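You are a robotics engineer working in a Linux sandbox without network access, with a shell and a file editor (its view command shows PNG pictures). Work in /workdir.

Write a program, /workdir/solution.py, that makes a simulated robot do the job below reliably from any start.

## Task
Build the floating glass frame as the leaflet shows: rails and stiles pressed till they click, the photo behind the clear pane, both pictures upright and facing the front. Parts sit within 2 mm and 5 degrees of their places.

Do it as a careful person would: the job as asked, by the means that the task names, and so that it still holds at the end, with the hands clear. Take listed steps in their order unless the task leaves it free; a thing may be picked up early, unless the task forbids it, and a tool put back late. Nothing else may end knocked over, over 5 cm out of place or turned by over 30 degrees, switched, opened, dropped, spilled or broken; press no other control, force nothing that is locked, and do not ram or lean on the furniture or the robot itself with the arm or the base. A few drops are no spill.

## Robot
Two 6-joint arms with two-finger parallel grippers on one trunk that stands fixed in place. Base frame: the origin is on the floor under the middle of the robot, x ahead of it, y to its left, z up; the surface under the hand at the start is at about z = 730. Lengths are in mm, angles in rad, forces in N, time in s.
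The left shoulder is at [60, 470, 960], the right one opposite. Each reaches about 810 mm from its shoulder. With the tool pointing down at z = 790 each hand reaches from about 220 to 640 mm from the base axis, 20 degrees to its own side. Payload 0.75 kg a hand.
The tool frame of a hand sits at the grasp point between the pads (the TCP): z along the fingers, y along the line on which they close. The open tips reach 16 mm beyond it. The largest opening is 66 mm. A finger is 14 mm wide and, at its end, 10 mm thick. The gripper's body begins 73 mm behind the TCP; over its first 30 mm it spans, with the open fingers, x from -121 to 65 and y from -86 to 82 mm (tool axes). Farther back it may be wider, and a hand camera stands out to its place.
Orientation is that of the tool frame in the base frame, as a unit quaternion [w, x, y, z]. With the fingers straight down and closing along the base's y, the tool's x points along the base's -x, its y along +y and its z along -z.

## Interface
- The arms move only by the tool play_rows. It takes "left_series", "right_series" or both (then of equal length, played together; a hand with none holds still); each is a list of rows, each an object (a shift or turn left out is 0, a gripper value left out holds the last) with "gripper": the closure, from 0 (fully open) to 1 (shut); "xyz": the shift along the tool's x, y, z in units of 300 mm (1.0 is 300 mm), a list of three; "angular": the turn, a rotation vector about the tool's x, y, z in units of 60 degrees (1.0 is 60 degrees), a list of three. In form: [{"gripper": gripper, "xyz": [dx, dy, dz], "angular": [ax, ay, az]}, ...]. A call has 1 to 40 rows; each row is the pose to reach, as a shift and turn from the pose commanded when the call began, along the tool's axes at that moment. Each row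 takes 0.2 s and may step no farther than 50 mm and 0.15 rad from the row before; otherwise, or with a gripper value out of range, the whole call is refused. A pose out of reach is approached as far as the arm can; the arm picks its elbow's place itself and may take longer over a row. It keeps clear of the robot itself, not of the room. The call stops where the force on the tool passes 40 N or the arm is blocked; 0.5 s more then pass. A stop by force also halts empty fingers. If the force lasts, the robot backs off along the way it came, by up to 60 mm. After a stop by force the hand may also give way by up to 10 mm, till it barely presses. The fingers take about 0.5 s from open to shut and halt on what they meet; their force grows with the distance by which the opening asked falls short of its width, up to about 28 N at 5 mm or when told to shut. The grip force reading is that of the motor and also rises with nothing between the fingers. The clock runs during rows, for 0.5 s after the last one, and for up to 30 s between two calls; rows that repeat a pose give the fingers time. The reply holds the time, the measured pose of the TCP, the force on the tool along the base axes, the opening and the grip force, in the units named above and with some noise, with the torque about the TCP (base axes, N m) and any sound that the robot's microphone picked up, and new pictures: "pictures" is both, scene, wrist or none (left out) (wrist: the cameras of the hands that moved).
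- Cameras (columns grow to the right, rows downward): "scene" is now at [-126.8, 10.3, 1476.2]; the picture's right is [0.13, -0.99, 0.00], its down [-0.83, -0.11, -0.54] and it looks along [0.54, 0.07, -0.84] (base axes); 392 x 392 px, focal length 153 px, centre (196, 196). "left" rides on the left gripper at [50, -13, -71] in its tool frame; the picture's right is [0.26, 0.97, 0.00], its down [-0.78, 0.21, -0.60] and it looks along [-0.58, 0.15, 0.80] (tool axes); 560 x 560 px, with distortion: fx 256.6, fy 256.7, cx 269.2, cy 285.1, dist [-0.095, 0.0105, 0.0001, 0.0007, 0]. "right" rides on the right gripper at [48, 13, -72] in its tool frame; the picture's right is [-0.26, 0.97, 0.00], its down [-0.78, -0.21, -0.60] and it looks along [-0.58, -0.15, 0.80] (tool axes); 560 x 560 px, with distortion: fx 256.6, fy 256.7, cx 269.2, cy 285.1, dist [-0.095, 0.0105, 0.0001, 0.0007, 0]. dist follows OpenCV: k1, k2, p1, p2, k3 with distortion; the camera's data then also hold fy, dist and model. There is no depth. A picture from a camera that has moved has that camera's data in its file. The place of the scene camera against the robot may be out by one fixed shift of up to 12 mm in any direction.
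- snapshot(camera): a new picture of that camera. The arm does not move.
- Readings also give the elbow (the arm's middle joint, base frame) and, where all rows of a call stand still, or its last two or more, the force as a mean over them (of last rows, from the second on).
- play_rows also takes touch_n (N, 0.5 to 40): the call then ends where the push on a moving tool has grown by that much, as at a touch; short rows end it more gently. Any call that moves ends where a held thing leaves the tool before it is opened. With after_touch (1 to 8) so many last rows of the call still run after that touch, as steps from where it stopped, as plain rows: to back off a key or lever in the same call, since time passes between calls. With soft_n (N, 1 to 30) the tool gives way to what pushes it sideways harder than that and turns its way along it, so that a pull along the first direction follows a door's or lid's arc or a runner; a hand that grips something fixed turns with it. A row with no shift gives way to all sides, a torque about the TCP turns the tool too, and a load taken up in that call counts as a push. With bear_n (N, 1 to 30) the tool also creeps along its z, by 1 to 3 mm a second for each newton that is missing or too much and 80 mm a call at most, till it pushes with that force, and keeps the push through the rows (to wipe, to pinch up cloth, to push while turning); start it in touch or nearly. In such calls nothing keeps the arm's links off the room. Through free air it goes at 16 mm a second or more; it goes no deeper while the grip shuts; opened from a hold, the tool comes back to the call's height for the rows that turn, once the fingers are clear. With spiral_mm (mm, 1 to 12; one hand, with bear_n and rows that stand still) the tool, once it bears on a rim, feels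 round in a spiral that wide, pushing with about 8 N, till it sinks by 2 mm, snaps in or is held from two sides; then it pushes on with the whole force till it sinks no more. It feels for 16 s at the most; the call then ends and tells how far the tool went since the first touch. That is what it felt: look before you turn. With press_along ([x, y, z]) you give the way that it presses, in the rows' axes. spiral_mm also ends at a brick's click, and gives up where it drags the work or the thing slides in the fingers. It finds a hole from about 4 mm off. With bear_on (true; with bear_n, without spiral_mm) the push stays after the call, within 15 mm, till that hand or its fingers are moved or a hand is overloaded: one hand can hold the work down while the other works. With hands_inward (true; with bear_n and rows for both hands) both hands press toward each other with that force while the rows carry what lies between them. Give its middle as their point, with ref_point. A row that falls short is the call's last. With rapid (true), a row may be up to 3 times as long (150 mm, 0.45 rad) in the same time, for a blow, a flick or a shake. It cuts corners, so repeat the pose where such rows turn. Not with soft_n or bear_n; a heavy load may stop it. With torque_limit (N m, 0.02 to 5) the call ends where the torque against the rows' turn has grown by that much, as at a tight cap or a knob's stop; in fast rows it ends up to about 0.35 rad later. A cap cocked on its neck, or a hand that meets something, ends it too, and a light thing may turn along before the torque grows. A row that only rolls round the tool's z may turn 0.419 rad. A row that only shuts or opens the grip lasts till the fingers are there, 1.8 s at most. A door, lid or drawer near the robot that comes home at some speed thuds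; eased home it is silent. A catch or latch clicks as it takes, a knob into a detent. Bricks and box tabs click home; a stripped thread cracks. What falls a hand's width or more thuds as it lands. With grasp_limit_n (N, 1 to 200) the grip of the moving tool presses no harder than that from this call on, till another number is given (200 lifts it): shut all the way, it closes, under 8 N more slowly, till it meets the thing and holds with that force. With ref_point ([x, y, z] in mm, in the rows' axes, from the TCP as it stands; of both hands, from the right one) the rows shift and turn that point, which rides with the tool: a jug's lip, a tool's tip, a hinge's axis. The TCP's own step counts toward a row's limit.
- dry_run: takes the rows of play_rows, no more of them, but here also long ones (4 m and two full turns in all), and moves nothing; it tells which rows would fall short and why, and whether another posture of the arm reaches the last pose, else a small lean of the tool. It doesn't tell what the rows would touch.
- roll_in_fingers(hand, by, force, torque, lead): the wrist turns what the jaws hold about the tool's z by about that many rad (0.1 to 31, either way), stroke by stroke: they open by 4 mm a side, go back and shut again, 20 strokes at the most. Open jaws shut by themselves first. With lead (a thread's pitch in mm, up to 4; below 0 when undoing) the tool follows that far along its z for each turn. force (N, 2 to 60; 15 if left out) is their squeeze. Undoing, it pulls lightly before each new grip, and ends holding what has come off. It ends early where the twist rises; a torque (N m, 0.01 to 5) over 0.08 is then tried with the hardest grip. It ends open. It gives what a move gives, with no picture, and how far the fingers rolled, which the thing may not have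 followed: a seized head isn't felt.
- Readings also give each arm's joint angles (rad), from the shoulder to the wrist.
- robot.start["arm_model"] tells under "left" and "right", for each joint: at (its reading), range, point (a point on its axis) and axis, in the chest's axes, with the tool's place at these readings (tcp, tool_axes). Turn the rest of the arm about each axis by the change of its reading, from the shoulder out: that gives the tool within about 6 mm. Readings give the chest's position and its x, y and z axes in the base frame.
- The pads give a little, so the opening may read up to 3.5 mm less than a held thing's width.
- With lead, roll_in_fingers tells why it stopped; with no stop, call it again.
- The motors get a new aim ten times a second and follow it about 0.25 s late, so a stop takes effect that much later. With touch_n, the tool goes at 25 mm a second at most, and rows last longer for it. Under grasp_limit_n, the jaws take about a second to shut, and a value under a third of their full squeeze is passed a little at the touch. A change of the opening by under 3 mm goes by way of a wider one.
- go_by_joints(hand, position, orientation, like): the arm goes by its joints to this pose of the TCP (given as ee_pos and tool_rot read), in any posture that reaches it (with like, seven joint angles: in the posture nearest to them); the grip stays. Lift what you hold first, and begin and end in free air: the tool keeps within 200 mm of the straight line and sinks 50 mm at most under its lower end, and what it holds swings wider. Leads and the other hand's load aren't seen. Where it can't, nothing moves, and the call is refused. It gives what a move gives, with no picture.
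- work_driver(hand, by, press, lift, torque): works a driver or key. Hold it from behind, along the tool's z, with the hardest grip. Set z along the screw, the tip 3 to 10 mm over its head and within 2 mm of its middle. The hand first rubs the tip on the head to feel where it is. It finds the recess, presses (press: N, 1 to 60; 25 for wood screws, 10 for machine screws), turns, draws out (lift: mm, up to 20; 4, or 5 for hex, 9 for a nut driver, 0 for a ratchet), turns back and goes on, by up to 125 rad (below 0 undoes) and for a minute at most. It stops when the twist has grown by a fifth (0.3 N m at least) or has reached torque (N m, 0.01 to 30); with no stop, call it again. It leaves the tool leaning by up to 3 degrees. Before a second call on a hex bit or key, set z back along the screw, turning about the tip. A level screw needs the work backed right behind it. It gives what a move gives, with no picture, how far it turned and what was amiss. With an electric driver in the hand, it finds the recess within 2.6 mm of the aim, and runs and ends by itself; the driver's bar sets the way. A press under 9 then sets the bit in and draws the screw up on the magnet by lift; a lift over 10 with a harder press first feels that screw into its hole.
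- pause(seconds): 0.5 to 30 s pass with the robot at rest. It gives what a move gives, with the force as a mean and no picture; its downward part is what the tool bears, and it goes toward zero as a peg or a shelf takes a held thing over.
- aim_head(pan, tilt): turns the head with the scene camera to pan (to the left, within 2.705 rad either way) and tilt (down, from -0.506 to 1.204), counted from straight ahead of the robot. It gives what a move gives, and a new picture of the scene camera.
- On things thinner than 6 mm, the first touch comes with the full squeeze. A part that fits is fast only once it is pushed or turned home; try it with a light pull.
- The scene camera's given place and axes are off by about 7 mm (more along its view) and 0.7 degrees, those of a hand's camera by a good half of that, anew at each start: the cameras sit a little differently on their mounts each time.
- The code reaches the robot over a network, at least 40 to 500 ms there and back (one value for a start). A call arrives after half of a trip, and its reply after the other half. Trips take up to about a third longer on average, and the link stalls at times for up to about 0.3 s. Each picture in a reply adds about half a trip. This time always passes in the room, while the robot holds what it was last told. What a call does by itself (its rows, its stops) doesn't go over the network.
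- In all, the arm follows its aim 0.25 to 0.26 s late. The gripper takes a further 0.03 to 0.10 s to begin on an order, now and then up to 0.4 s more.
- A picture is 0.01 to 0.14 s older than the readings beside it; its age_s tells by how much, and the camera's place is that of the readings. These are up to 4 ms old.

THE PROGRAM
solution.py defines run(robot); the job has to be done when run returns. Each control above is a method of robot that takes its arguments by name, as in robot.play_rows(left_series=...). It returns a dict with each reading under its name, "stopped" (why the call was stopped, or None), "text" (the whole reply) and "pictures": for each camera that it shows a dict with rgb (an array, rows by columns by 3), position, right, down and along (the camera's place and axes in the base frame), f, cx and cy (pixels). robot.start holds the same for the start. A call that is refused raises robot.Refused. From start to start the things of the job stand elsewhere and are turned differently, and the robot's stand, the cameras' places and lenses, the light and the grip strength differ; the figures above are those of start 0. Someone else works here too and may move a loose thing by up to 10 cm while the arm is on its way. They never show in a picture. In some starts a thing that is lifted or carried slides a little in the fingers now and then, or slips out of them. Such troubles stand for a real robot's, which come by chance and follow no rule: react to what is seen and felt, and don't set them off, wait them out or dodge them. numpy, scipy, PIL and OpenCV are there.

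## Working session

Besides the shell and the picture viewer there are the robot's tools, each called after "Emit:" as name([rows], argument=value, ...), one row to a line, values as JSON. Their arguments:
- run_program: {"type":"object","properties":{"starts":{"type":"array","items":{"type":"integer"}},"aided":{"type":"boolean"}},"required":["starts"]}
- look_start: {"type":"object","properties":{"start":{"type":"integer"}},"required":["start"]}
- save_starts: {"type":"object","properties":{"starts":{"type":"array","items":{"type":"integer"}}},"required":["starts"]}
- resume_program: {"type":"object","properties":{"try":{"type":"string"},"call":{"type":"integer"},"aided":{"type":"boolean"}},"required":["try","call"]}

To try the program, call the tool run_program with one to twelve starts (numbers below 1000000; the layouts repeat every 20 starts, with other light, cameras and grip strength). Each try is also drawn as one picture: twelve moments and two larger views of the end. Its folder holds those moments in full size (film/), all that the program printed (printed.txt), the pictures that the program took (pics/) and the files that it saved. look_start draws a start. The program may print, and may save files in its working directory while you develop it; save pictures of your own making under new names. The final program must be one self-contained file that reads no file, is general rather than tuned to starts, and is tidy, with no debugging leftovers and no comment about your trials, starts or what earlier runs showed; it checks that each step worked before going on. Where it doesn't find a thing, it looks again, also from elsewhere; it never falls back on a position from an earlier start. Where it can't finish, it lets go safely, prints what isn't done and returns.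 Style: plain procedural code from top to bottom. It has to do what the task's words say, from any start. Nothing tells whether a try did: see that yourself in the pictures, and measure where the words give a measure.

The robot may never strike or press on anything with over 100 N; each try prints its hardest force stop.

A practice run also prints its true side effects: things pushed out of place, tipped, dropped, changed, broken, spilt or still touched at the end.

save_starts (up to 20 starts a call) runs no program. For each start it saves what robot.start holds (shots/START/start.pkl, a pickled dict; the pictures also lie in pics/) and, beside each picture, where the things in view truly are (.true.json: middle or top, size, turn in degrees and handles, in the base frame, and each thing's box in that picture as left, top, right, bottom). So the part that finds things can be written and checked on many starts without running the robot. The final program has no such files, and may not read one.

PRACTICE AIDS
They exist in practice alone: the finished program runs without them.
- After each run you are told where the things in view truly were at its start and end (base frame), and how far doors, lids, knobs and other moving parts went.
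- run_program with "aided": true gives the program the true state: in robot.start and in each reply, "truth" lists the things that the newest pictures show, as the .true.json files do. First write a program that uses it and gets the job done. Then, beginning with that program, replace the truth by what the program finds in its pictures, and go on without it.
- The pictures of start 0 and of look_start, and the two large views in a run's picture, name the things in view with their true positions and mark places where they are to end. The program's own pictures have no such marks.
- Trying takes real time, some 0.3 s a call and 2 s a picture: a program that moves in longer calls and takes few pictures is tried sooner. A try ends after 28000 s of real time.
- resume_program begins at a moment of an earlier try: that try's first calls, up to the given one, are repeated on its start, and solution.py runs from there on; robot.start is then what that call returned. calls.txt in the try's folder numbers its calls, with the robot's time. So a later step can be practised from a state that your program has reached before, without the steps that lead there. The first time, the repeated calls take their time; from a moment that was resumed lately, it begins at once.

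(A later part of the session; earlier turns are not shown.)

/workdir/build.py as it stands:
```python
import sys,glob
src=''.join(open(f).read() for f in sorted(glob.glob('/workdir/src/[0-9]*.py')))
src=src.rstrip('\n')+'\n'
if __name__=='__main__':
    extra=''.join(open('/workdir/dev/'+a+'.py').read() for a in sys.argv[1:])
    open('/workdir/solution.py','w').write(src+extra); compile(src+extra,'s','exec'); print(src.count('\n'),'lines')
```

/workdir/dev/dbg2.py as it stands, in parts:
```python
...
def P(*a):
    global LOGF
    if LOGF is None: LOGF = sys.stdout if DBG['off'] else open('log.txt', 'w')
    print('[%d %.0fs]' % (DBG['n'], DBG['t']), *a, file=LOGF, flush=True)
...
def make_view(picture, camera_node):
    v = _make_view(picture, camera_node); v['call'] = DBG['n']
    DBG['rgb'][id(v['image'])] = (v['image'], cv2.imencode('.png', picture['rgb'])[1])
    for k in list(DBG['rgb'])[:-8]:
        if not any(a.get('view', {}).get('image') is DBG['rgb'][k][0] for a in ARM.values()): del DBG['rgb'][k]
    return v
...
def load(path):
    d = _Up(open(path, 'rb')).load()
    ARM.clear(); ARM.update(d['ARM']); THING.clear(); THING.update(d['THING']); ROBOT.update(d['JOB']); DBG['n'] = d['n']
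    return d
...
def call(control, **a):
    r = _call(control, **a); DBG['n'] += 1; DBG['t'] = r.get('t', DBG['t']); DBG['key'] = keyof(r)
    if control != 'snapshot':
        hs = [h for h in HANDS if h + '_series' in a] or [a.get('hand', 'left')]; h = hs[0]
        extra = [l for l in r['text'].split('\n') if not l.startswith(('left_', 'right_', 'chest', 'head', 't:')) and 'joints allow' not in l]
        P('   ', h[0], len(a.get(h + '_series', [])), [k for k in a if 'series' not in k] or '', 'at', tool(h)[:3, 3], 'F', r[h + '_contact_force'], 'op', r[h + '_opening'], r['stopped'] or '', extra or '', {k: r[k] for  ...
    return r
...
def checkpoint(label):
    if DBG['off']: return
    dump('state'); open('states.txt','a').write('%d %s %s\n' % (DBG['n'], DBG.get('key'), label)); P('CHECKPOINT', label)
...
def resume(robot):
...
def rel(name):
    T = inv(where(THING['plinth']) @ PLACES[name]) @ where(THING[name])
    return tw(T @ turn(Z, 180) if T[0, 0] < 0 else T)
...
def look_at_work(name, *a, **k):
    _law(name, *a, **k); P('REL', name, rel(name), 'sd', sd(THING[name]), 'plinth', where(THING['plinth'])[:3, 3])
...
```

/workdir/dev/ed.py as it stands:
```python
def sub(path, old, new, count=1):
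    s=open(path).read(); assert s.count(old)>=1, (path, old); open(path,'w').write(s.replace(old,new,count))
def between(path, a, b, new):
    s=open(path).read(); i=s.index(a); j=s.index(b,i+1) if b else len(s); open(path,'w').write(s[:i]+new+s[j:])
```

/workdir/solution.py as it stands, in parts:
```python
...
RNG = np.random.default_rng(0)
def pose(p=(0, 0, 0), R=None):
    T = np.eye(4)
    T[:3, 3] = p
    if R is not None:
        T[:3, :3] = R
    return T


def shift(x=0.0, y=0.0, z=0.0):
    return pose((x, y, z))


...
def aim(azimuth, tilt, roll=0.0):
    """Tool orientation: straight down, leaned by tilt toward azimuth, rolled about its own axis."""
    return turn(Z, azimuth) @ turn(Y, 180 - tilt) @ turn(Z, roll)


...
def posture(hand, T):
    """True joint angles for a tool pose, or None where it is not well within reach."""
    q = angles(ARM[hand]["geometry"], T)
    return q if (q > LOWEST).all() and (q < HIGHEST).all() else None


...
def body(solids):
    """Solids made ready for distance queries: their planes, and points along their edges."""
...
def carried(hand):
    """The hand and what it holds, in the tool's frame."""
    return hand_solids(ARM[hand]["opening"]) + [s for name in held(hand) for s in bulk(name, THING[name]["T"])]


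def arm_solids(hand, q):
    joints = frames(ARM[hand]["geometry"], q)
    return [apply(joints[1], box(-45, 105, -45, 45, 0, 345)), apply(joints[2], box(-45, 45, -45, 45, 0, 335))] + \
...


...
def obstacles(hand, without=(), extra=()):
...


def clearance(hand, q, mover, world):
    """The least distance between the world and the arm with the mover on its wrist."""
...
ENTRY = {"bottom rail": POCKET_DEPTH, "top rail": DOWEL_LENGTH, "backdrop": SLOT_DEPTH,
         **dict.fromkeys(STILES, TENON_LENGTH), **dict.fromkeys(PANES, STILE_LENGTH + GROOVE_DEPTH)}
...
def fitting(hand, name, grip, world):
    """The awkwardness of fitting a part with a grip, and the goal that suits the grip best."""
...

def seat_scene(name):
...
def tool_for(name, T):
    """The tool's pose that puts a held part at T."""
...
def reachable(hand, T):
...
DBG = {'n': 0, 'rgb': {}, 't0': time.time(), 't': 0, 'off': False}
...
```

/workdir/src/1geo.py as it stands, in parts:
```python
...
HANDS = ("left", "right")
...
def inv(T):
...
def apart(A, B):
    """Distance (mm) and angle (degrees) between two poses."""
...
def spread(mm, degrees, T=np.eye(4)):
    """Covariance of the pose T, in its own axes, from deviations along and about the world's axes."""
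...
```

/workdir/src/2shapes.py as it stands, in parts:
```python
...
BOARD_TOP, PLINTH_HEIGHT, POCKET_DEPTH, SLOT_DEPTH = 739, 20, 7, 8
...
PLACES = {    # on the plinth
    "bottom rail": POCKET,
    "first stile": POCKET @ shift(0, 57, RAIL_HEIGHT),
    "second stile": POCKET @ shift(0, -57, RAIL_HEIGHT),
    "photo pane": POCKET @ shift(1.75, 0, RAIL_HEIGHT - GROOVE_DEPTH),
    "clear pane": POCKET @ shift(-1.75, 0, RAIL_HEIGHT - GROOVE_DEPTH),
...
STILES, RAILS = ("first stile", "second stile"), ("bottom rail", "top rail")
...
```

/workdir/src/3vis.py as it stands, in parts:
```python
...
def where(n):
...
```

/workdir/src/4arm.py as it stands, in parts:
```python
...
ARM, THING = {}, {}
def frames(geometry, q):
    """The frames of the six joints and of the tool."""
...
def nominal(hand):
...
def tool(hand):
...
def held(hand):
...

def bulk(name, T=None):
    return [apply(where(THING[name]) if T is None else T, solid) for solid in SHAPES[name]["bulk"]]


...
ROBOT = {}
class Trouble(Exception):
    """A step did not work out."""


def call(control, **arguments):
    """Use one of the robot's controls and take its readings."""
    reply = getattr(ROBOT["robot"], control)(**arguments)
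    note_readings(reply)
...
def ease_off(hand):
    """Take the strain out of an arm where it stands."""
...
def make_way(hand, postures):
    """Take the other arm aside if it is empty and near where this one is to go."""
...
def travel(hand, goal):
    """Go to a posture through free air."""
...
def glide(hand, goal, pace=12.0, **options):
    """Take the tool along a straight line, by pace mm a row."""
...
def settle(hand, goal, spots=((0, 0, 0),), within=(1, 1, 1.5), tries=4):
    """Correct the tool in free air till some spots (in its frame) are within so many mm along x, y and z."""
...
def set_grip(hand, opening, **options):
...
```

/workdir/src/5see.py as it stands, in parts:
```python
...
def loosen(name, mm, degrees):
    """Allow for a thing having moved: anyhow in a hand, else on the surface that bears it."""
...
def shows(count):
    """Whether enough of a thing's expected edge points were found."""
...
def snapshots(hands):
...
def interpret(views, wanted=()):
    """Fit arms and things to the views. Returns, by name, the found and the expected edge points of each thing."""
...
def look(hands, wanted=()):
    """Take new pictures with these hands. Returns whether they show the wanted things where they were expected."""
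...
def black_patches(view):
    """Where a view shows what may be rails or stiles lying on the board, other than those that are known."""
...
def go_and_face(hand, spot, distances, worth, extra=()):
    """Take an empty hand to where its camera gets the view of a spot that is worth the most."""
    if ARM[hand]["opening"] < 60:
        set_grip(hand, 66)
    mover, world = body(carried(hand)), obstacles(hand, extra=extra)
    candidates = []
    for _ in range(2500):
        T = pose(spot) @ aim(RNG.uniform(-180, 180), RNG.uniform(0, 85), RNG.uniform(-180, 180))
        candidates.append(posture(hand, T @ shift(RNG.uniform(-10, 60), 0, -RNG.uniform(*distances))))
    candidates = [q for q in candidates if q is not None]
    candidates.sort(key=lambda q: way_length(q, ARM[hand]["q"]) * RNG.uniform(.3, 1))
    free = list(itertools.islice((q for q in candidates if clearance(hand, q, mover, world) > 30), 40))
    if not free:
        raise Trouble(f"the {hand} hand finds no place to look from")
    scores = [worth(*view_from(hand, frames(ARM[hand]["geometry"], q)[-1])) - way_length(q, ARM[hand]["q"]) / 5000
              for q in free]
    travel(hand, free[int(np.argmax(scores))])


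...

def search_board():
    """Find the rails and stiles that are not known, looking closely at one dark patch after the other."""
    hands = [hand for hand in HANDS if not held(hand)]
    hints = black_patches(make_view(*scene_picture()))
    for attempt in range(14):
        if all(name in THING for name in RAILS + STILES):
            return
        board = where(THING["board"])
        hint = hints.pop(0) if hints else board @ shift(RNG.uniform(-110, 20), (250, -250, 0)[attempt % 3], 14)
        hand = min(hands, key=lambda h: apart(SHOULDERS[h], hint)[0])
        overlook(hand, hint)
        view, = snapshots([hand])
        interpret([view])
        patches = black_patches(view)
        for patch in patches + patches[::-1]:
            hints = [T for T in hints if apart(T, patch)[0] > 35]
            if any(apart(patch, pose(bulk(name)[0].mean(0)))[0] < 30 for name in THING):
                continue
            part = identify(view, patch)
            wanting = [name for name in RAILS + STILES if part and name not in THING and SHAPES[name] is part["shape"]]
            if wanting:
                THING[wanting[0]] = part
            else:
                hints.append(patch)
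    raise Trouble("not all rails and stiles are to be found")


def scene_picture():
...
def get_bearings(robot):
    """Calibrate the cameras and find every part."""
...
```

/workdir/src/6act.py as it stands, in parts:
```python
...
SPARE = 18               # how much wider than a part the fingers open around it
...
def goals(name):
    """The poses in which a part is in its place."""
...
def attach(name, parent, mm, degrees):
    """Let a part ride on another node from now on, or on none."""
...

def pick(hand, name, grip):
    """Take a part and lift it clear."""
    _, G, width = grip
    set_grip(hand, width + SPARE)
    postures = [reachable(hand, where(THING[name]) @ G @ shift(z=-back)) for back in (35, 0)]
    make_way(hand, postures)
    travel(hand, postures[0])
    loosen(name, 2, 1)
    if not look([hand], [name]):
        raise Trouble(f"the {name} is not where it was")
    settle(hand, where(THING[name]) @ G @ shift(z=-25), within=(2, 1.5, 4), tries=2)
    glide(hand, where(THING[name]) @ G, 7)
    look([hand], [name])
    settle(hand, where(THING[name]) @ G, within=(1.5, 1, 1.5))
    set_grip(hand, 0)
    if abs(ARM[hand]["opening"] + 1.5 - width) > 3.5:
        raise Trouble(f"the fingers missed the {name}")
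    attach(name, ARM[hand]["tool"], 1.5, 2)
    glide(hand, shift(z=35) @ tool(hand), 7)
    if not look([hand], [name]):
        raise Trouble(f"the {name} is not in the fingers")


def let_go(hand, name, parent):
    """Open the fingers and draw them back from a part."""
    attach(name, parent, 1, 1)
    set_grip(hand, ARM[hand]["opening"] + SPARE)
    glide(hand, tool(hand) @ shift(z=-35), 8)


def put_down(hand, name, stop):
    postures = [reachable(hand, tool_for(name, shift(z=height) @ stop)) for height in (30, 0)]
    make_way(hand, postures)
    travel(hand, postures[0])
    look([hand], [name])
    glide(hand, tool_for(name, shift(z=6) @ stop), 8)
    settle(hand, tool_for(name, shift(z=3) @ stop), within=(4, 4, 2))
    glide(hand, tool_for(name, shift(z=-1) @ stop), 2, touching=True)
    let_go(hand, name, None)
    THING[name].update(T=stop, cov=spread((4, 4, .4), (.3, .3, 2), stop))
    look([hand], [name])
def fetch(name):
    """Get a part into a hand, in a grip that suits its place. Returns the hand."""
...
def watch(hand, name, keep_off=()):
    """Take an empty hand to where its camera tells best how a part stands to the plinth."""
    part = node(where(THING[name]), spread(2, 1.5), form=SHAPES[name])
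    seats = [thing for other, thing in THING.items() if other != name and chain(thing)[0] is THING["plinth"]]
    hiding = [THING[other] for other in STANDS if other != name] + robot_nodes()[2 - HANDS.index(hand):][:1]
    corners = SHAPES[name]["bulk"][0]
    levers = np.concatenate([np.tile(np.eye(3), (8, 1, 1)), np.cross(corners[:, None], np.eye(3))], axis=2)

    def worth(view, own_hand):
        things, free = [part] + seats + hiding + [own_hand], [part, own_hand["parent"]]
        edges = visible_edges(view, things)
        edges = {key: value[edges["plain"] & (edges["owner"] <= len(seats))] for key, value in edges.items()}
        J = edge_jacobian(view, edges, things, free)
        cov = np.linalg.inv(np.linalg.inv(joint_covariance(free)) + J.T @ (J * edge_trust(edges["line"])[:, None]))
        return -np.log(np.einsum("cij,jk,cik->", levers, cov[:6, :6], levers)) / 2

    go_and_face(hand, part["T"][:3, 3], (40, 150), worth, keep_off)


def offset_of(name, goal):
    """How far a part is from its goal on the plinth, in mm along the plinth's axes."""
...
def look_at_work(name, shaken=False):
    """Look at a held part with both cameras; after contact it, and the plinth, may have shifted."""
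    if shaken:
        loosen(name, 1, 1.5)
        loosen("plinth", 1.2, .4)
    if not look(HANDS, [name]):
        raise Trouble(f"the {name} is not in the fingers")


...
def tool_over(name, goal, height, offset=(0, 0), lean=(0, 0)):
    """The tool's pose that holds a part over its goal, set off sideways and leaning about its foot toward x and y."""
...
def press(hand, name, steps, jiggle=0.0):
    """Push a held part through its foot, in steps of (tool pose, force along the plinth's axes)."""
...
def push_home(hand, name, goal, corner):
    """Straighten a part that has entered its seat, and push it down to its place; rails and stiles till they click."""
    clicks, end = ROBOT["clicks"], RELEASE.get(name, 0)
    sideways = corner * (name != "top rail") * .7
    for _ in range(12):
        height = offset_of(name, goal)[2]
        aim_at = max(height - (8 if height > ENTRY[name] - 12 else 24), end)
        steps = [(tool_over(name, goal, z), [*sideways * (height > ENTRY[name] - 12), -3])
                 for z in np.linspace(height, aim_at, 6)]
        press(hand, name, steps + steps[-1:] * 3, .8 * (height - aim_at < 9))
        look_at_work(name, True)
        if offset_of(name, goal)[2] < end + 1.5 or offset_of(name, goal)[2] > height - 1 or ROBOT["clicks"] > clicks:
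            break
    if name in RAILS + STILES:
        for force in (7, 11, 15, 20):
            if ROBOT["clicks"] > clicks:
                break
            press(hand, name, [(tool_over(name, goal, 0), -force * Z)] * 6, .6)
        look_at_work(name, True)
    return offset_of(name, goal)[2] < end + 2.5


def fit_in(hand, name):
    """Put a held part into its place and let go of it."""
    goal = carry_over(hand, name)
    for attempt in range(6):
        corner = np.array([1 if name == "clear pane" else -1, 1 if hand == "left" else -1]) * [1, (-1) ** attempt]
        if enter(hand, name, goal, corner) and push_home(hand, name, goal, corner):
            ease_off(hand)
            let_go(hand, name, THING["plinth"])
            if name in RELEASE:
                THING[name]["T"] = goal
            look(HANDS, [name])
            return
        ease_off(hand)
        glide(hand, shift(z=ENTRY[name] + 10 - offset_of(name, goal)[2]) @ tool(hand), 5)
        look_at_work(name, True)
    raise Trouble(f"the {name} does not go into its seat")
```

```bash
cd /workdir && cat dev/ed.py && cat lg && head -5 runs/013_start3/calls.txt && sed -n 48,54p runs/013_start3/calls.txt | cut -c1-200
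python - <<'E'
exec(open('dev/ed.py').read())
between('dev/dbg2.py','def resume(robot):','def rel(name):','''def resume(robot):
    if robot.start.get('t', 1) < .5: return None
    best = None
    for l in open('/workdir/resume.txt').read().splitlines():
        r, n = l.split()[:2]; n = int(n)
        f = [f for f in ('/workdir/runs/%s/%s_%03d.pkl' % (r, k, n) for k in ('state', 'seen')) if os.path.exists(f)][0]
        load(f); s = robot.start
        if 'left_ee_pos' in s: d = sum(np.linalg.norm(frames(nominal(h), ARM[h]['read'])[-1][:3, 3] - s[h + '_ee_pos']) for h in HANDS)
        else: d = sum(np.linalg.norm((frames(nominal(h), ARM[h]['read'])[-1] @ ARM[h]['mount as read'])[:3, 3] - p['position']) for h, p in s['pictures'].items())
        if best is None or d < best[0]: best = d, f
    load(best[1]); ROBOT['robot'] = robot; P('RESUMED', best); print('RESUMED', best)
    return best[1]
''')
E
grep -n "def resume" -A14 dev/dbg2.py | tail -4
cat > dev/t10.py <<'E'
@guarded
def run(robot):
    resume(robot)
    hand=[h for h in HANDS if held(h)][0]; name=held(hand)[0]
    goal=min((inv(where(THING['plinth']))@g for g in goals(name)),key=lambda g:apart(where(THING['plinth'])@g,where(THING[name]))[1])
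    ease_off(hand)
    T=tool(hand)
    for f in (0,2,4,6,9,12):
        press(hand,name,[(T,f*Z)]*6,.8)
        loosen('plinth',1,.5); THING['plinth']['cov']=THING['plinth']['cov']+spread(2,1.5)
        look_at_work(name,True); print(f,rel(name),where(THING['plinth'])[:3,3])
        if rel(name)[2]>3 or where(THING['plinth'])[2,3]>764: break
E
python build.py dbg2 t10; printf '013_start3 51\n013_start10 56\n013_start8 47\n' > resume.txt
```

```text
def sub(path, old, new, count=1):
    s=open(path).read(); assert s.count(old)>=1, (path, old); open(path,'w').write(s.replace(old,new,count))
def between(path, a, b, new):
    s=open(path).read(); i=s.index(a); j=s.index(b,i+1) if b else len(s); open(path,'w').write(s[:i]+new+s[j:])
#!/bin/bash
# lg RUN from to [pattern-to-drop]
awk -v a=$2 -v b=$3 '/^\[[0-9]+ /{n=substr($1,2)+0} n>=a&&n<=b' runs/$1*/log.txt | sed 's/  */ /g; s/\[ /[/g; s/ \]/]/g' | grep -v -E "${4:-XXXX}" | cut -c1-${W:-230}
1 3.8 s snapshot
2 9.2 s play_rows
3 9.4 s snapshot
4 20.3 s play_rows
5 20.7 s snapshot
48 107.0 s play_rows
49 108.8 s play_rows
50 109.2 s snapshot
51 109.5 s snapshot
52 111.4 s play_rows
53 112.4 s play_rows
54 114.5 s play_rows
84-    return best[1]
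85-def rel(name):
86-    T = inv(where(THING['plinth']) @ PLACES[name]) @ where(THING[name])
87-    return tw(T @ turn(Z, 180) if T[0, 0] < 0 else T)
1403 lines
```

Emit:
resume_program(try="013_start3", call=51)

```text
start 3: the program ran to its end; ended at 119 s after 10 calls; force stops 0; side effects: ff bottom is still touched; picture: runs/014_start3/film.png
truly, at the start (base frame, mm): sunset photo pane middle [443.0, 290.0, 816.0], turned -90.0 degrees; clear cover pane middle [518.0, 350.0, 816.0], turned -90.0 degrees; backdrop picture middle [538.0, -205.0, 850.0], turned -90.0 degrees; mortised bottom rail middle [335.0, 301.0, 751.0], turned 73.0 degrees; grooved stile middle [368.0, -132.0, 753.0], turned -88.0 degrees; grooved stile middle [360.0, -186.0, 753.0], turned -93.0 degrees; nailed top rail middle [346.0, -259.0, 747.0], turned -177.0 degrees; floating frame parts board middle [425.0, 50.0, 745.0], turned -90.0 degrees; weighted plinth middle [475.0, 50.0, 749.0], turned -90.0 degrees; round foot middle [520.0, -445.0, 739.0], turned -90.0 degrees; floating glass frame leaflet middle [750.0, 6.0, 863.0], turned -80.0 degrees
truly, at the end (base frame, mm): sunset photo pane middle [443.0, 290.0, 816.0], turned -90.0 degrees; clear cover pane middle [518.0, 350.0, 816.0], turned -90.0 degrees; backdrop picture middle [537.0, -205.0, 850.0], turned -90.0 degrees; mortised bottom rail middle [447.0, 52.0, 767.0], turned -91.0 degrees; grooved stile middle [367.0, -132.0, 753.0], turned -88.0 degrees; grooved stile middle [360.0, -186.0, 753.0], turned -93.0 degrees; nailed top rail middle [346.0, -259.0, 747.0], turned -177.0 degrees; weighted plinth middle [473.0, 52.0, 749.0], turned -91.0 degrees; floating frame parts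 board middle [425.0, 50.0, 745.0], turned -90.0 degrees; floating glass frame leaflet middle [750.0, 6.0, 863.0], turned -80.0 degrees; round foot middle [520.0, -445.0, 739.0], turned -90.0 degrees
RESUMED (np.float64(2.7233717849299497), '/workdir/runs/013_start3/seen_051.pkl')
0 [-0.42  0.36  1.12  0.22 -0.13  0.1 ] [475.87  54.85 759.33]
2 [ 0.   -0.1   1.71  0.04 -0.09  0.06] [475.97  54.64 759.24]
4 [ 0.12 -0.18  3.26 -0.07  0.07  0.02] [476.27  54.23 759.18]
```

Emit:
resume_program(try="013_start10", call=56)

```text
start 10: the program ran to its end; ended at 142 s after 19 calls; force stops 0; side effects: ff bottom is still touched; picture: runs/015_start10/film.png
truly, at the start (base frame, mm): sunset photo pane middle [443.0, 240.0, 816.0], turned -90.0 degrees; clear cover pane middle [518.0, 300.0, 816.0], turned -90.0 degrees; backdrop picture middle [538.0, -255.0, 850.0], turned -90.0 degrees; mortised bottom rail middle [346.0, 254.0, 751.0], turned -5.0 degrees; grooved stile middle [368.0, -182.0, 753.0], turned -88.0 degrees; grooved stile middle [360.0, -236.0, 753.0], turned -93.0 degrees; nailed top rail middle [365.0, -320.0, 747.0], turned -2.0 degrees; floating frame parts board middle [425.0, 0.0, 745.0], turned -90.0 degrees; weighted plinth middle [475.0, 0.0, 749.0], turned -90.0 degrees; floating glass frame leaflet middle [748.0, -29.0, 863.0], turned -100.0 degrees
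truly, at the end (base frame, mm): sunset photo pane middle [443.0, 240.0, 816.0], turned -90.0 degrees; backdrop picture middle [537.0, -255.0, 850.0], turned -90.0 degrees; mortised bottom rail middle [446.0, 6.0, 764.0], turned -90.0 degrees; grooved stile middle [368.0, -182.0, 753.0], turned -88.0 degrees; grooved stile middle [360.0, -236.0, 753.0], turned -93.0 degrees; nailed top rail middle [365.0, -320.0, 747.0], turned -2.0 degrees; weighted plinth middle [472.0, 6.0, 749.0], turned -90.0 degrees; floating frame parts board middle [425.0, 0.0, 745.0], turned -90.0 degrees; floating glass frame leaflet middle [748.0, -29.0, 863.0], turned -100.0 degrees; round foot middle [520.0, -495.0, 739.0], turned -90.0 degrees
RESUMED (np.float64(3.420044591976983), '/workdir/runs/013_start10/seen_056.pkl')
0 [-0.49 -0.62  0.08 -0.25  1.07 -0.2 ] [466.1   -5.96 758.99]
2 [-0.5  -0.59  0.03 -0.22  1.03 -0.23] [466.    -6.05 759.03]
4 [-0.51 -0.6   0.06 -0.23  1.11 -0.21] [466.57  -6.28 759.04]
6 [-0.53 -0.56  0.16 -0.26  1.19 -0.27] [466.48  -6.25 758.98]
9 [-0.63 -0.91  0.12 -0.23  1.14 -0.31] [466.81  -6.18 758.98]
12 [-0.56 -0.59  0.09 -0.24  1.17 -0.28] [466.68  -6.68 759.2 ]
```

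Emit:
resume_program(try="013_start8", call=47)

```text
start 8: the program ran to its end; ended at 102 s after 4 calls; force stops 0; side effects: ff bottom is still touched; picture: runs/016_start8/film.png
truly, at the start (base frame, mm): sunset photo pane middle [443.0, 390.0, 816.0], turned -90.0 degrees; clear cover pane middle [518.0, 450.0, 816.0], turned -90.0 degrees; backdrop picture middle [538.0, -105.0, 850.0], turned -90.0 degrees; mortised bottom rail middle [317.0, 408.0, 751.0], turned 146.0 degrees; grooved stile middle [368.0, -32.0, 753.0], turned -88.0 degrees; grooved stile middle [360.0, -86.0, 753.0], turned -93.0 degrees; nailed top rail middle [365.0, -170.0, 747.0], turned -2.0 degrees; floating frame parts board middle [425.0, 150.0, 745.0], turned -90.0 degrees; weighted plinth middle [475.0, 150.0, 749.0], turned -90.0 degrees; round foot middle [520.0, -345.0, 739.0], turned -90.0 degrees
truly, at the end (base frame, mm): sunset photo pane middle [443.0, 390.0, 816.0], turned -90.0 degrees; clear cover pane middle [518.0, 450.0, 816.0], turned -90.0 degrees; backdrop picture middle [537.0, -105.0, 850.0], turned -90.0 degrees; mortised bottom rail middle [445.0, 149.0, 771.0], turned 89.0 degrees; grooved stile middle [368.0, -32.0, 753.0], turned -88.0 degrees; grooved stile middle [360.0, -86.0, 753.0], turned -93.0 degrees; nailed top rail middle [365.0, -170.0, 747.0], turned -2.0 degrees; weighted plinth middle [475.0, 150.0, 749.0], turned -90.0 degrees; floating frame parts board middle [425.0, 150.0, 745.0], turned -90.0 degrees; floating glass frame leaflet middle [764.0, 240.0, 863.0], turned -100.0 degrees
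RESUMED (np.float64(9.288608864476968), '/workdir/runs/013_start8/seen_047.pkl')
0 [-3.71 -1.22  7.5  -0.19 -0.88 -0.8 ] [470.79 149.18 758.83]
```

```bash
cd /workdir
cat dev/c4.py; cat > dev/c8.py <<'E'
import sys,os
os.system('cd /workdir; python build.py dbg2 >/dev/null; cp solution.py /tmp/s.py')
exec(open('/tmp/s.py').read()); DBG['off']=True
load('runs/013_start3/state_088.pkl')
hand,name='left','first stile'
cost, goal = fitting(hand, name, (0, inv(THING[name]["T"]), ARM[hand]["opening"]), seat_scene(name))
postures = [reachable(hand, tool_for(name, shift(z=height) @ goal)) for height in (ENTRY[name] + 24, 0)]
ARM[hand]['q']=postures[0]; ARM[hand]['tool']['T']=frames(ARM[hand]['geometry'],postures[0])[-1]
print(cost,tool(hand))
h='right'; ARM[h]['opening']=66
mover, world = body(carried(h)), obstacles(h, extra=arm_solids(hand,postures[1]))
spot=where(THING[name])[:3,3]
for dist in ((40,150),(100,200),(150,260)):
    c=[]
    for _ in range(2500):
        T = pose(spot) @ aim(RNG.uniform(-180, 180), RNG.uniform(0, 85), RNG.uniform(-180, 180))
        c.append(posture(h, T @ shift(RNG.uniform(-10, 60), 0, -RNG.uniform(*dist))))
    c=[q for q in c if q is not None]; r=np.array([clearance(h,q,mover,world) for q in c]); print(dist,len(c),[(r>m).sum() for m in (15,20,30)])
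E
python dev/c8.py
```

```text
# planner on true layouts
exec(open('dev/off.py').read()); exec(open('dev/dbg2.py').read()); DBG['off']=True
def setup(s):
    st=pickle.load(open('shots/%d/start.pkl'%s,'rb'))
    THING.clear()
    for hand in HANDS:
        ARM[hand] = {"errors": np.zeros(30), "doubt": np.diag(ARM_DOUBT ** 2), "tool": node(np.eye(4)),"side": np.zeros(6), "open hand": shape([(s, HAND) for s in hand_solids(66, 1.5)])}
    note_readings(st)
    tr=json.load(open('shots/%d/pics/000_scene.true.json'%s))['things']
    Pc={1:(525,0),4:(575,50),13:(575,50),6:(525,100),9:(525,100),16:(525,100),8:(475,150),10:(475,0),17:(475,0),11:(475,100),12:(475,100),14:(475,-50),15:(475,-50)}.get(s%20,(475,50)); Pl=shift(Pc[0],Pc[1],759)
    THING['plinth']=node(Pl,spread(1,1),None,SHAPES['plinth']); THING['board']=node(Pl@shift(-50,0,-20),spread(1,1),None,SHAPES['board'])
    for n,(x,y) in STANDS.items(): THING[n]=node(shift(x,y,4)@turn(Y,-1.2),spread(1,1),THING['board'],SHAPES[n])
    for n,(x,y,yaw) in zip(STILES,[(-107,-182,2),(-115,-236,-3)]): THING[n]=node(Pl@shift(x,y,-6)@turn(Z,yaw)@turn(Y,-90)@shift(z=-STILE_LENGTH/2),spread(1,1),None,STILE)
    for n in RAILS:
        t=[t for t in tr if n in t['name']]
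        c,yaw=(t[0]['centre'],t[0]['yaw']) if t else ((Pc[0]-110,Pc[1]+(250 if n[0]=='b' else -320)),0)
        THING[n]=node(shift(c[0],c[1],739)@turn(Z,yaw-90),spread(1,1),None,SHAPES[n])
if __name__=='__main__':
  for s in map(int,sys.argv[1:]):
    setup(s); print('layout',s,where(THING['plinth'])[:2,3])
    for n in PLACES:
        for k in range(3):
            try: h,g,stop=plan(n)
            except Trouble as e: print(e); break
            if stop is None: break
            THING[n]['T']=stop
        THING[n].update(T=PLACES[n],parent=THING['plinth'])
0.225735477475416 [[ -0.41   0.01   0.91 443.98]
 [ -0.01   1.    -0.01 112.08]
 [ -0.91  -0.01  -0.41 854.43]
 [  0.     0.     0.     1.  ]]
(40, 150) 427 [np.int64(7), np.int64(3), np.int64(0)]
(100, 200) 451 [np.int64(63), np.int64(38), np.int64(12)]
(150, 260) 463 [np.int64(149), np.int64(120), np.int64(71)]
```

```bash
cd /workdir && python - <<'E'
exec(open('dev/ed.py').read())
sub('src/6act.py','(40, 150), worth, keep_off)','(50, 230), worth, keep_off)')
sub('src/5see.py','range(2500)','range(4000)')
sub('src/5see.py','> 30), 40))','> 30), 70))')
between('src/6act.py','def pick(hand','def let_go(','''def pick(hand, name, grip):
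    """Take a part and lift it clear."""
    _, G, width = grip
    set_grip(hand, width + SPARE)
    postures = [reachable(hand, where(THING[name]) @ G @ shift(z=-back)) for back in (35, 0)]
    make_way(hand, postures)
    travel(hand, postures[0])
    loosen(name, 2, 1)
    if not look([hand], [name]):
        raise Missing(f"the {name} is not where it was")
    settle(hand, where(THING[name]) @ G @ shift(z=-25), within=(2, 1.5, 4), tries=2)
    glide(hand, where(THING[name]) @ G, 7)
    if look([hand], [name]):
        settle(hand, where(THING[name]) @ G, within=(1.5, 1, 1.5))
        set_grip(hand, 0)
    if abs(ARM[hand]["opening"] + 1.5 - width) > 3.5:
        draw_back(hand, width + SPARE)
        raise Missing(f"the fingers missed the {name}")
    ARM[hand]["width"] = ARM[hand]["opening"]
    attach(name, ARM[hand]["tool"], 1.5, 2)
    glide(hand, shift(z=35) @ tool(hand), 7)
    look_at_held([hand], name)


def look_at_held(hands, name):
    """Find a held part in new pictures, even if it has slid between the fingers."""
    hand, views = holder(name), snapshots(hands)
    if ARM[hand]["opening"] < ARM[hand]["width"] / 2:
        raise Missing(f"the {name} has slipped out of the fingers")
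    for mm, degrees in ((0, 0), (3, 4), (6, 10)):
        THING[name]["cov"] = THING[name]["cov"] + spread((mm, 0, mm), (0, degrees, 0), THING[name]["T"])
        if shows(interpret(views, [name])[name]):
            return
    raise Trouble(f"the {name} does not show in the fingers")


def draw_back(hand, opening):
    set_grip(hand, opening)
    glide(hand, tool(hand) @ shift(z=-35), 8)


''')
sub('src/6act.py','''    set_grip(hand, ARM[hand]["opening"] + SPARE)
    glide(hand, tool(hand) @ shift(z=-35), 8)
''','''    draw_back(hand, ARM[hand]["opening"] + SPARE)
''')
sub('src/6act.py','''    travel(hand, postures[0])
    look([hand], [name])
    glide(hand, tool_for(name, shift(z=6)''','''    travel(hand, postures[0])
    look_at_held([hand], name)
    glide(hand, tool_for(name, shift(z=6)''')
sub('src/6act.py','''    if not look(HANDS, [name]):
        raise Trouble(f"the {name} is not in the fingers")
''','''    look_at_held(HANDS, name)
''')
sub('src/4arm.py','''def bulk(name''','''def holder(name):
    return next((hand for hand in HANDS if name in held(hand)), None)


def bulk(name''')
sub('src/4arm.py','''    """A step did not work out."""
''','''    """A step did not work out."""


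class Missing(Trouble):
    """A part is not where it was thought to be."""
''')
between('src/6act.py','    if name in RAILS + STILES:\n        for force in (7','def fit_in','''    return snap_in(hand, name, goal) if name in RAILS + STILES else offset_of(name, goal)[2] < end + 2.5


def snap_in(hand, name, goal):
    """Press a part ever harder till it is fast, which a light pull tells."""
    for force in (9, 13, 17, 22):
        press(hand, name, [(tool_over(name, goal, 0), -force * Z)] * 6, .6)
        look_at_work(name, True)
        if offset_of(name, goal)[2] < 1.2:
            press(hand, name, [(tool(hand), pull * Z) for pull in (-force / 2, 0, 2, 3.5, 3.5, 3.5, 3.5)], .6)
            look_at_work(name, True)
            if offset_of(name, goal)[2] < 1:
                return True
    return False


''')
sub('src/5see.py','''def search_board():''','''def search_board(hints=()):''')
sub('src/5see.py','''    hints = black_patches(make_view(*scene_picture()))''','''    hints = [*hints, *black_patches(make_view(*scene_picture()))]''')
open('src/7main.py','w').write('''

# ---------------------------------------------------------------- the job


def find_again(name):
    """Look for a part that is not where it was thought to be."""
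    if name not in RAILS + STILES:
        raise Trouble(f"the {name} is lost")
    x, y, _ = bulk(name)[0].mean(0)
    del THING[name]
    search_board([shift(x, y, BOARD_TOP + 14)])


def install(name):
    """Fetch a part and fit it, starting afresh after whatever goes wrong."""
    for _ in range(6):
        try:
            return fit_in(holder(name) or fetch(name), name)
        except Trouble as trouble:
            print(f"{trouble}; trying again")
            for hand in HANDS:
                ease_off(hand)
            if isinstance(trouble, Missing):
                find_again(name)
    raise Trouble(f"the {name} could not be fitted")
''')
open('dev/t9.py','w').write('''
_fit_in = fit_in
def fit_in(hand, name):
    checkpoint('held '+name); return _fit_in(hand, name)
_print = print
def print(*a, **k):
    _print(*a, **k)
    if 'file' not in k: P('PRINT', *a)
@guarded
def run(robot):
    at=resume(robot)
    if at is None:
        get_bearings(robot)
        checkpoint('found')
    for name in PLACES:
        if THING[name]['parent'] is THING['plinth']: continue
        install(name); print('DONE',name,rel(name),'clicks',ROBOT['clicks'],'t %.0f'%DBG['t']); checkpoint('in '+name)
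''')
sub('dev/dbg2.py',"    if control != 'snapshot':","    if control == 'snapshot' and 'heard' in r['text']: P('SNAPSHOT', r['text'])\n    if control != 'snapshot':")
E
python build.py dbg2 t9
```

```text
1460 lines
```

Emit:
run_program(starts=[8,10,3,14,1])

```text
start 8: the program ran to its end; ended at 1959 s after 1256 calls; force stops 0; side effects: ff top is still touched; picture: runs/017_start8/film.png
truly, at the start (base frame, mm): sunset photo pane middle [443.0, 390.0, 816.0], turned -90.0 degrees; clear cover pane middle [518.0, 450.0, 816.0], turned -90.0 degrees; backdrop picture middle [538.0, -105.0, 850.0], turned -90.0 degrees; mortised bottom rail middle [317.0, 408.0, 751.0], turned 146.0 degrees; grooved stile middle [368.0, -32.0, 753.0], turned -88.0 degrees; grooved stile middle [360.0, -86.0, 753.0], turned -93.0 degrees; nailed top rail middle [365.0, -170.0, 747.0], turned -2.0 degrees; floating frame parts board middle [425.0, 150.0, 745.0], turned -90.0 degrees; weighted plinth middle [475.0, 150.0, 749.0], turned -90.0 degrees; round foot middle [520.0, -345.0, 739.0], turned -90.0 degrees
truly, at the end (base frame, mm): sunset photo pane middle [487.0, 206.0, 844.0], turned -92.0 degrees; clear cover pane middle [484.0, 205.0, 844.0], turned 88.0 degrees; backdrop picture middle [536.0, -105.0, 850.0], turned -90.0 degrees; mortised bottom rail middle [485.0, 205.0, 764.0], turned 88.0 degrees; grooved stile middle [487.0, 262.0, 844.0], turned 89.0 degrees; grooved stile middle [484.0, 148.0, 844.0], turned 90.0 degrees; nailed top rail middle [490.0, 200.0, 944.0], turned -92.0 degrees; weighted plinth middle [511.0, 205.0, 749.0], turned -92.0 degrees; floating frame parts board middle [424.0, 149.0, 745.0],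 turned -90.0 degrees; floating glass frame leaflet middle [764.0, 240.0, 863.0], turned -100.0 degrees
DONE bottom rail [ 0.09  0.7  -0.87  0.5  -0.8  -0.03] clicks 1 t 143
DONE first stile [ 0.04  0.91  0.66 -0.08  0.11  0.15] clicks 2 t 265
DONE second stile [ -0.09   0.46 -12.9   -0.15   0.08   2.18] clicks 3 t 515
DONE photo pane [-0.94  2.21  1.46  0.34 -0.77  0.79] clicks 3 t 636
DONE clear pane [ 7.51  1.95 -8.01 -1.46 -2.84 -0.73] clicks 3 t 787
the top rail has slipped out of the fingers; trying again
the top rail does not go into its seat; trying again
the top rail does not go into its seat; trying again
the top rail does not go into its seat; trying again
the top rail does not go into its seat; trying again
the top rail does not go into its seat; trying again
Traceback (most recent call last):
  File "solution.py", line 1559, in run
    try: f(robot)
         ~^^^^^^^
  File "solution.py", line 1579, in run
    install(name); print('DONE',name,rel(name),'clicks',ROBOT['clicks'],'t %.0f'%DBG['t']); checkpoint('in '+name)
    ~~~~~~~^^^^^^
  File "solution.py", line 1460, in install
    raise Trouble(f"the {name} could not be fitted")
<run_path>.Trouble: the top rail could not be fitted

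start 10: the program ran to its end; ended at 539 s after 260 calls; force stops 0; side effects: none; picture: runs/017_start10/film.png
truly, at the start (base frame, mm): sunset photo pane middle [443.0, 240.0, 816.0], turned -90.0 degrees; clear cover pane middle [518.0, 300.0, 816.0], turned -90.0 degrees; backdrop picture middle [538.0, -255.0, 850.0], turned -90.0 degrees; mortised bottom rail middle [346.0, 254.0, 751.0], turned -5.0 degrees; grooved stile middle [368.0, -182.0, 753.0], turned -88.0 degrees; grooved stile middle [360.0, -236.0, 753.0], turned -93.0 degrees; nailed top rail middle [365.0, -320.0, 747.0], turned -2.0 degrees; floating frame parts board middle [425.0, 0.0, 745.0], turned -90.0 degrees; weighted plinth middle [475.0, 0.0, 749.0], turned -90.0 degrees; floating glass frame leaflet middle [748.0, -29.0, 863.0], turned -100.0 degrees
truly, at the end (base frame, mm): sunset photo pane middle [447.0, -5.0, 844.0], turned -88.0 degrees; clear cover pane middle [518.0, 300.0, 816.0], turned -90.0 degrees; backdrop picture middle [536.0, -255.0, 850.0], turned -90.0 degrees; mortised bottom rail middle [447.0, -5.0, 764.0], turned -88.0 degrees; grooved stile middle [445.0, 52.0, 844.0], turned 91.0 degrees; grooved stile middle [449.0, -62.0, 844.0], turned 93.0 degrees; nailed top rail middle [365.0, -320.0, 747.0], turned -2.0 degrees; floating frame parts board middle [425.0, 0.0, 745.0], turned -90.0 degrees; weighted plinth middle [473.0, -4.0, 749.0], turned -88.0 degrees; floating glass frame leaflet middle [748.0, -29.0, 863.0], turned -100.0 degrees
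the bottom rail is not where it was; trying again
DONE bottom rail [-0.09  0.24 -0.08  0.03  0.44 -0.03] clicks 1 t 152
DONE first stile [-0.38  0.64  1.08 -0.09  0.41  0.51] clicks 2 t 313
DONE second stile [-0.27 -1.46  0.35 -0.49  0.19  0.18] clicks 3 t 406
DONE photo pane [-5.12 -1.24  1.11 -0.59  0.67 -0.17] clicks 3 t 510
the fingers missed the clear pane; trying again
raceback (most recent call last):
  File "solution.py", line 1559, in run
    try: f(robot)
         ~^^^^^^^
  File "solution.py", line 1579, in run
    install(name); print('DONE',name,rel(name),'clicks',ROBOT['clicks'],'t %.0f'%DBG['t']); checkpoint('in '+name)
    ~~~~~~~^^^^^^
  File "solution.py", line 1459, in install
    find_again(name)
    ~~~~~~~~~~^^^^^^
  File "solution.py", line 1443, in find_again
    raise Trouble(f"the {name} is lost")
<run_path>.Trouble: the clear pane is lost

start 3: the program ran to its end; ended at 1708 s after 1116 calls; force stops 0; side effects: none; picture: runs/017_start3/film.png
truly, at the start (base frame, mm): sunset photo pane middle [443.0, 290.0, 816.0], turned -90.0 degrees; clear cover pane middle [518.0, 350.0, 816.0], turned -90.0 degrees; backdrop picture middle [538.0, -205.0, 850.0], turned -90.0 degrees; mortised bottom rail middle [335.0, 301.0, 751.0], turned 73.0 degrees; grooved stile middle [368.0, -132.0, 753.0], turned -88.0 degrees; grooved stile middle [360.0, -186.0, 753.0], turned -93.0 degrees; nailed top rail middle [346.0, -259.0, 747.0], turned -177.0 degrees; floating frame parts board middle [425.0, 50.0, 745.0], turned -90.0 degrees; weighted plinth middle [475.0, 50.0, 749.0], turned -90.0 degrees; round foot middle [520.0, -445.0, 739.0], turned -90.0 degrees; floating glass frame leaflet middle [750.0, 6.0, 863.0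], turned -80.0 degrees
truly, at the end (base frame, mm): sunset photo pane middle [294.0, -2.0, 740.0], turned -85.0 degrees; clear cover pane middle [314.0, 9.0, 753.0], turned 99.0 degrees; backdrop picture middle [462.0, 50.0, 860.0], turned -81.0 degrees; mortised bottom rail middle [401.0, 29.0, 764.0], turned 99.0 degrees; grooved stile middle [446.0, -133.0, 759.0], turned -81.0 degrees; grooved stile middle [392.0, 85.0, 844.0], turned 99.0 degrees; nailed top rail middle [392.0, 28.0, 832.0], turned 100.0 degrees; floating frame parts board middle [423.0, 50.0, 745.0], turned -90.0 degrees; weighted plinth middle [426.0, 33.0, 749.0], turned -81.0 degrees; floating glass frame leaflet middle [750.0, 6.0, 863.0], turned -80.0 degrees
the bottom rail is not where it was; trying again
DONE bottom rail [ 0.11 -0.2  -0.12  0.58 -0.52  0.01] clicks 1 t 194
the first stile does not go into its seat; trying again
DONE first stile [-0.26  0.07  0.62 -0.03 -0.   -1.01] clicks 2 t 693
DONE second stile [ 6.74 -1.64 -3.69 -0.03  0.76  5.21] clicks 1 t 787
the photo pane does not go into its seat; trying again
DONE photo pane [-1.42 -5.97 -0.69 -0.12 -0.57 -1.11] clicks 1 t 1223
DONE clear pane [-0.63 -2.5  -2.28 -0.67  0.16  1.01] clicks 1 t 1320
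DONE top rail [ -8.38 -12.89 -10.36  18.38   0.06   1.44] clicks 2 t 1534
DONE backdrop [ 1.03 -1.93 -1.77 -1.33  0.39  0.52] clicks 2 t 1707

start 14: the program ran to its end; ended at 1239 s after 895 calls; force stops 0; side effects: ff bottom is still touched; picture: runs/017_start14/film.png
truly, at the start (base frame, mm): sunset photo pane middle [443.0, 190.0, 816.0], turned -90.0 degrees; clear cover pane middle [518.0, 250.0, 816.0], turned -90.0 degrees; backdrop picture middle [538.0, -305.0, 850.0], turned -90.0 degrees; mortised bottom rail middle [375.0, 187.0, 751.0], turned -107.0 degrees; grooved stile middle [368.0, -232.0, 753.0], turned -88.0 degrees; grooved stile middle [360.0, -286.0, 753.0], turned -93.0 degrees; nailed top rail middle [423.0, -371.0, 747.0], turned -157.0 degrees; floating frame parts board middle [425.0, -50.0, 745.0], turned -90.0 degrees; weighted plinth middle [475.0, -50.0, 749.0], turned -90.0 degrees; round foot middle [520.0, -545.0, 739.0], turned -90.0 degrees; tapered stem middle [610.0, -545.0, 741.0], turned -90.0 degrees
truly, at the end (base frame, mm): sunset photo pane middle [443.0, 191.0, 816.0], turned -90.0 degrees; clear cover pane middle [518.0, 251.0, 816.0], turned -90.0 degrees; backdrop picture middle [536.0, -304.0, 850.0], turned -90.0 degrees; mortised bottom rail middle [435.0, -44.0, 774.0], turned 88.0 degrees; grooved stile middle [367.0, -231.0, 753.0], turned -88.0 degrees; grooved stile middle [360.0, -285.0, 753.0], turned -93.0 degrees; nailed top rail middle [423.0, -370.0, 747.0], turned -157.0 degrees; weighted plinth middle [462.0, -42.0, 749.0], turned -92.0 degrees; floating frame parts board middle [425.0, -49.0, 745.0], turned -90.0 degrees; floating glass frame leaflet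 middle [767.0, -73.0, 863.0], turned -91.0 degrees
the bottom rail does not go into its seat; trying again
the bottom rail does not go into its seat; trying again
the bottom rail does not go into its seat; trying again
the bottom rail does not go into its seat; trying again
the bottom rail does not go into its seat; trying again
the bottom rail does not go into its seat; trying again
Traceback (most recent call last):
  File "solution.py", line 1559, in run
    try: f(robot)
         ~^^^^^^^
  File "solution.py", line 1579, in run
    install(name); print('DONE',name,rel(name),'clicks',ROBOT['clicks'],'t %.0f'%DBG['t']); checkpoint('in '+name)
    ~~~~~~~^^^^^^
  File "solution.py", line 1460, in install
    raise Trouble(f"the {name} could not be fitted")
<run_path>.Trouble: the bottom rail could not be fitted

start 1: the program ran to its end; ended at 607 s after 353 calls; force stops 0; side effects: ff bottom is still touched; picture: runs/017_start1/film.png
truly, at the start (base frame, mm): sunset photo pane middle [493.0, 240.0, 816.0], turned -90.0 degrees; clear cover pane middle [568.0, 300.0, 816.0], turned -90.0 degrees; backdrop picture middle [588.0, -255.0, 850.0], turned -90.0 degrees; mortised bottom rail middle [434.0, 259.0, 751.0], turned 66.0 degrees; grooved stile middle [418.0, -182.0, 753.0], turned -88.0 degrees; grooved stile middle [410.0, -236.0, 753.0], turned -93.0 degrees; nailed top rail middle [415.0, -320.0, 747.0], turned -2.0 degrees; weighted plinth middle [525.0, 0.0, 749.0], turned -90.0 degrees; floating frame parts board middle [475.0, 0.0, 745.0], turned -90.0 degrees; round foot middle [570.0, -495.0, 739.0], turned -90.0 degrees
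truly, at the end (base frame, mm): sunset photo pane middle [492.0, 240.0, 816.0], turned -90.0 degrees; clear cover pane middle [567.0, 300.0, 816.0], turned -90.0 degrees; backdrop picture middle [586.0, -255.0, 850.0], turned -90.0 degrees; mortised bottom rail middle [462.0, 33.0, 785.0], turned -74.0 degrees; grooved stile middle [417.0, -183.0, 753.0], turned -88.0 degrees; grooved stile middle [409.0, -237.0, 753.0], turned -93.0 degrees; nailed top rail middle [415.0, -320.0, 747.0], turned -2.0 degrees; weighted plinth middle [505.0, 8.0, 749.0], turned -72.0 degrees; floating frame parts board middle [475.0, 0.0, 745.0], turned -90.0 degrees; floating glass frame leaflet middle [775.0, -45.0, 863.0], turned -88.0 degrees
the bottom rail does not go into its seat; trying again
the bottom rail does not go into its seat; trying again
the left arm does not reach; trying again
the left arm does not reach; trying again
the left arm does not reach; trying again
the left arm does not reach; trying again
Traceback (most recent call last):
  File "solution.py", line 1559, in run
    try: f(robot)
         ~^^^^^^^
  File "solution.py", line 1579, in run
    install(name); print('DONE',name,rel(name),'clicks',ROBOT['clicks'],'t %.0f'%DBG['t']); checkpoint('in '+name)
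    ~~~~~~~^^^^^^
  File "solution.py", line 1460, in install
    raise Trouble(f"the {name} could not be fitted")
<run_path>.Trouble: the bottom rail could not be fitted
```

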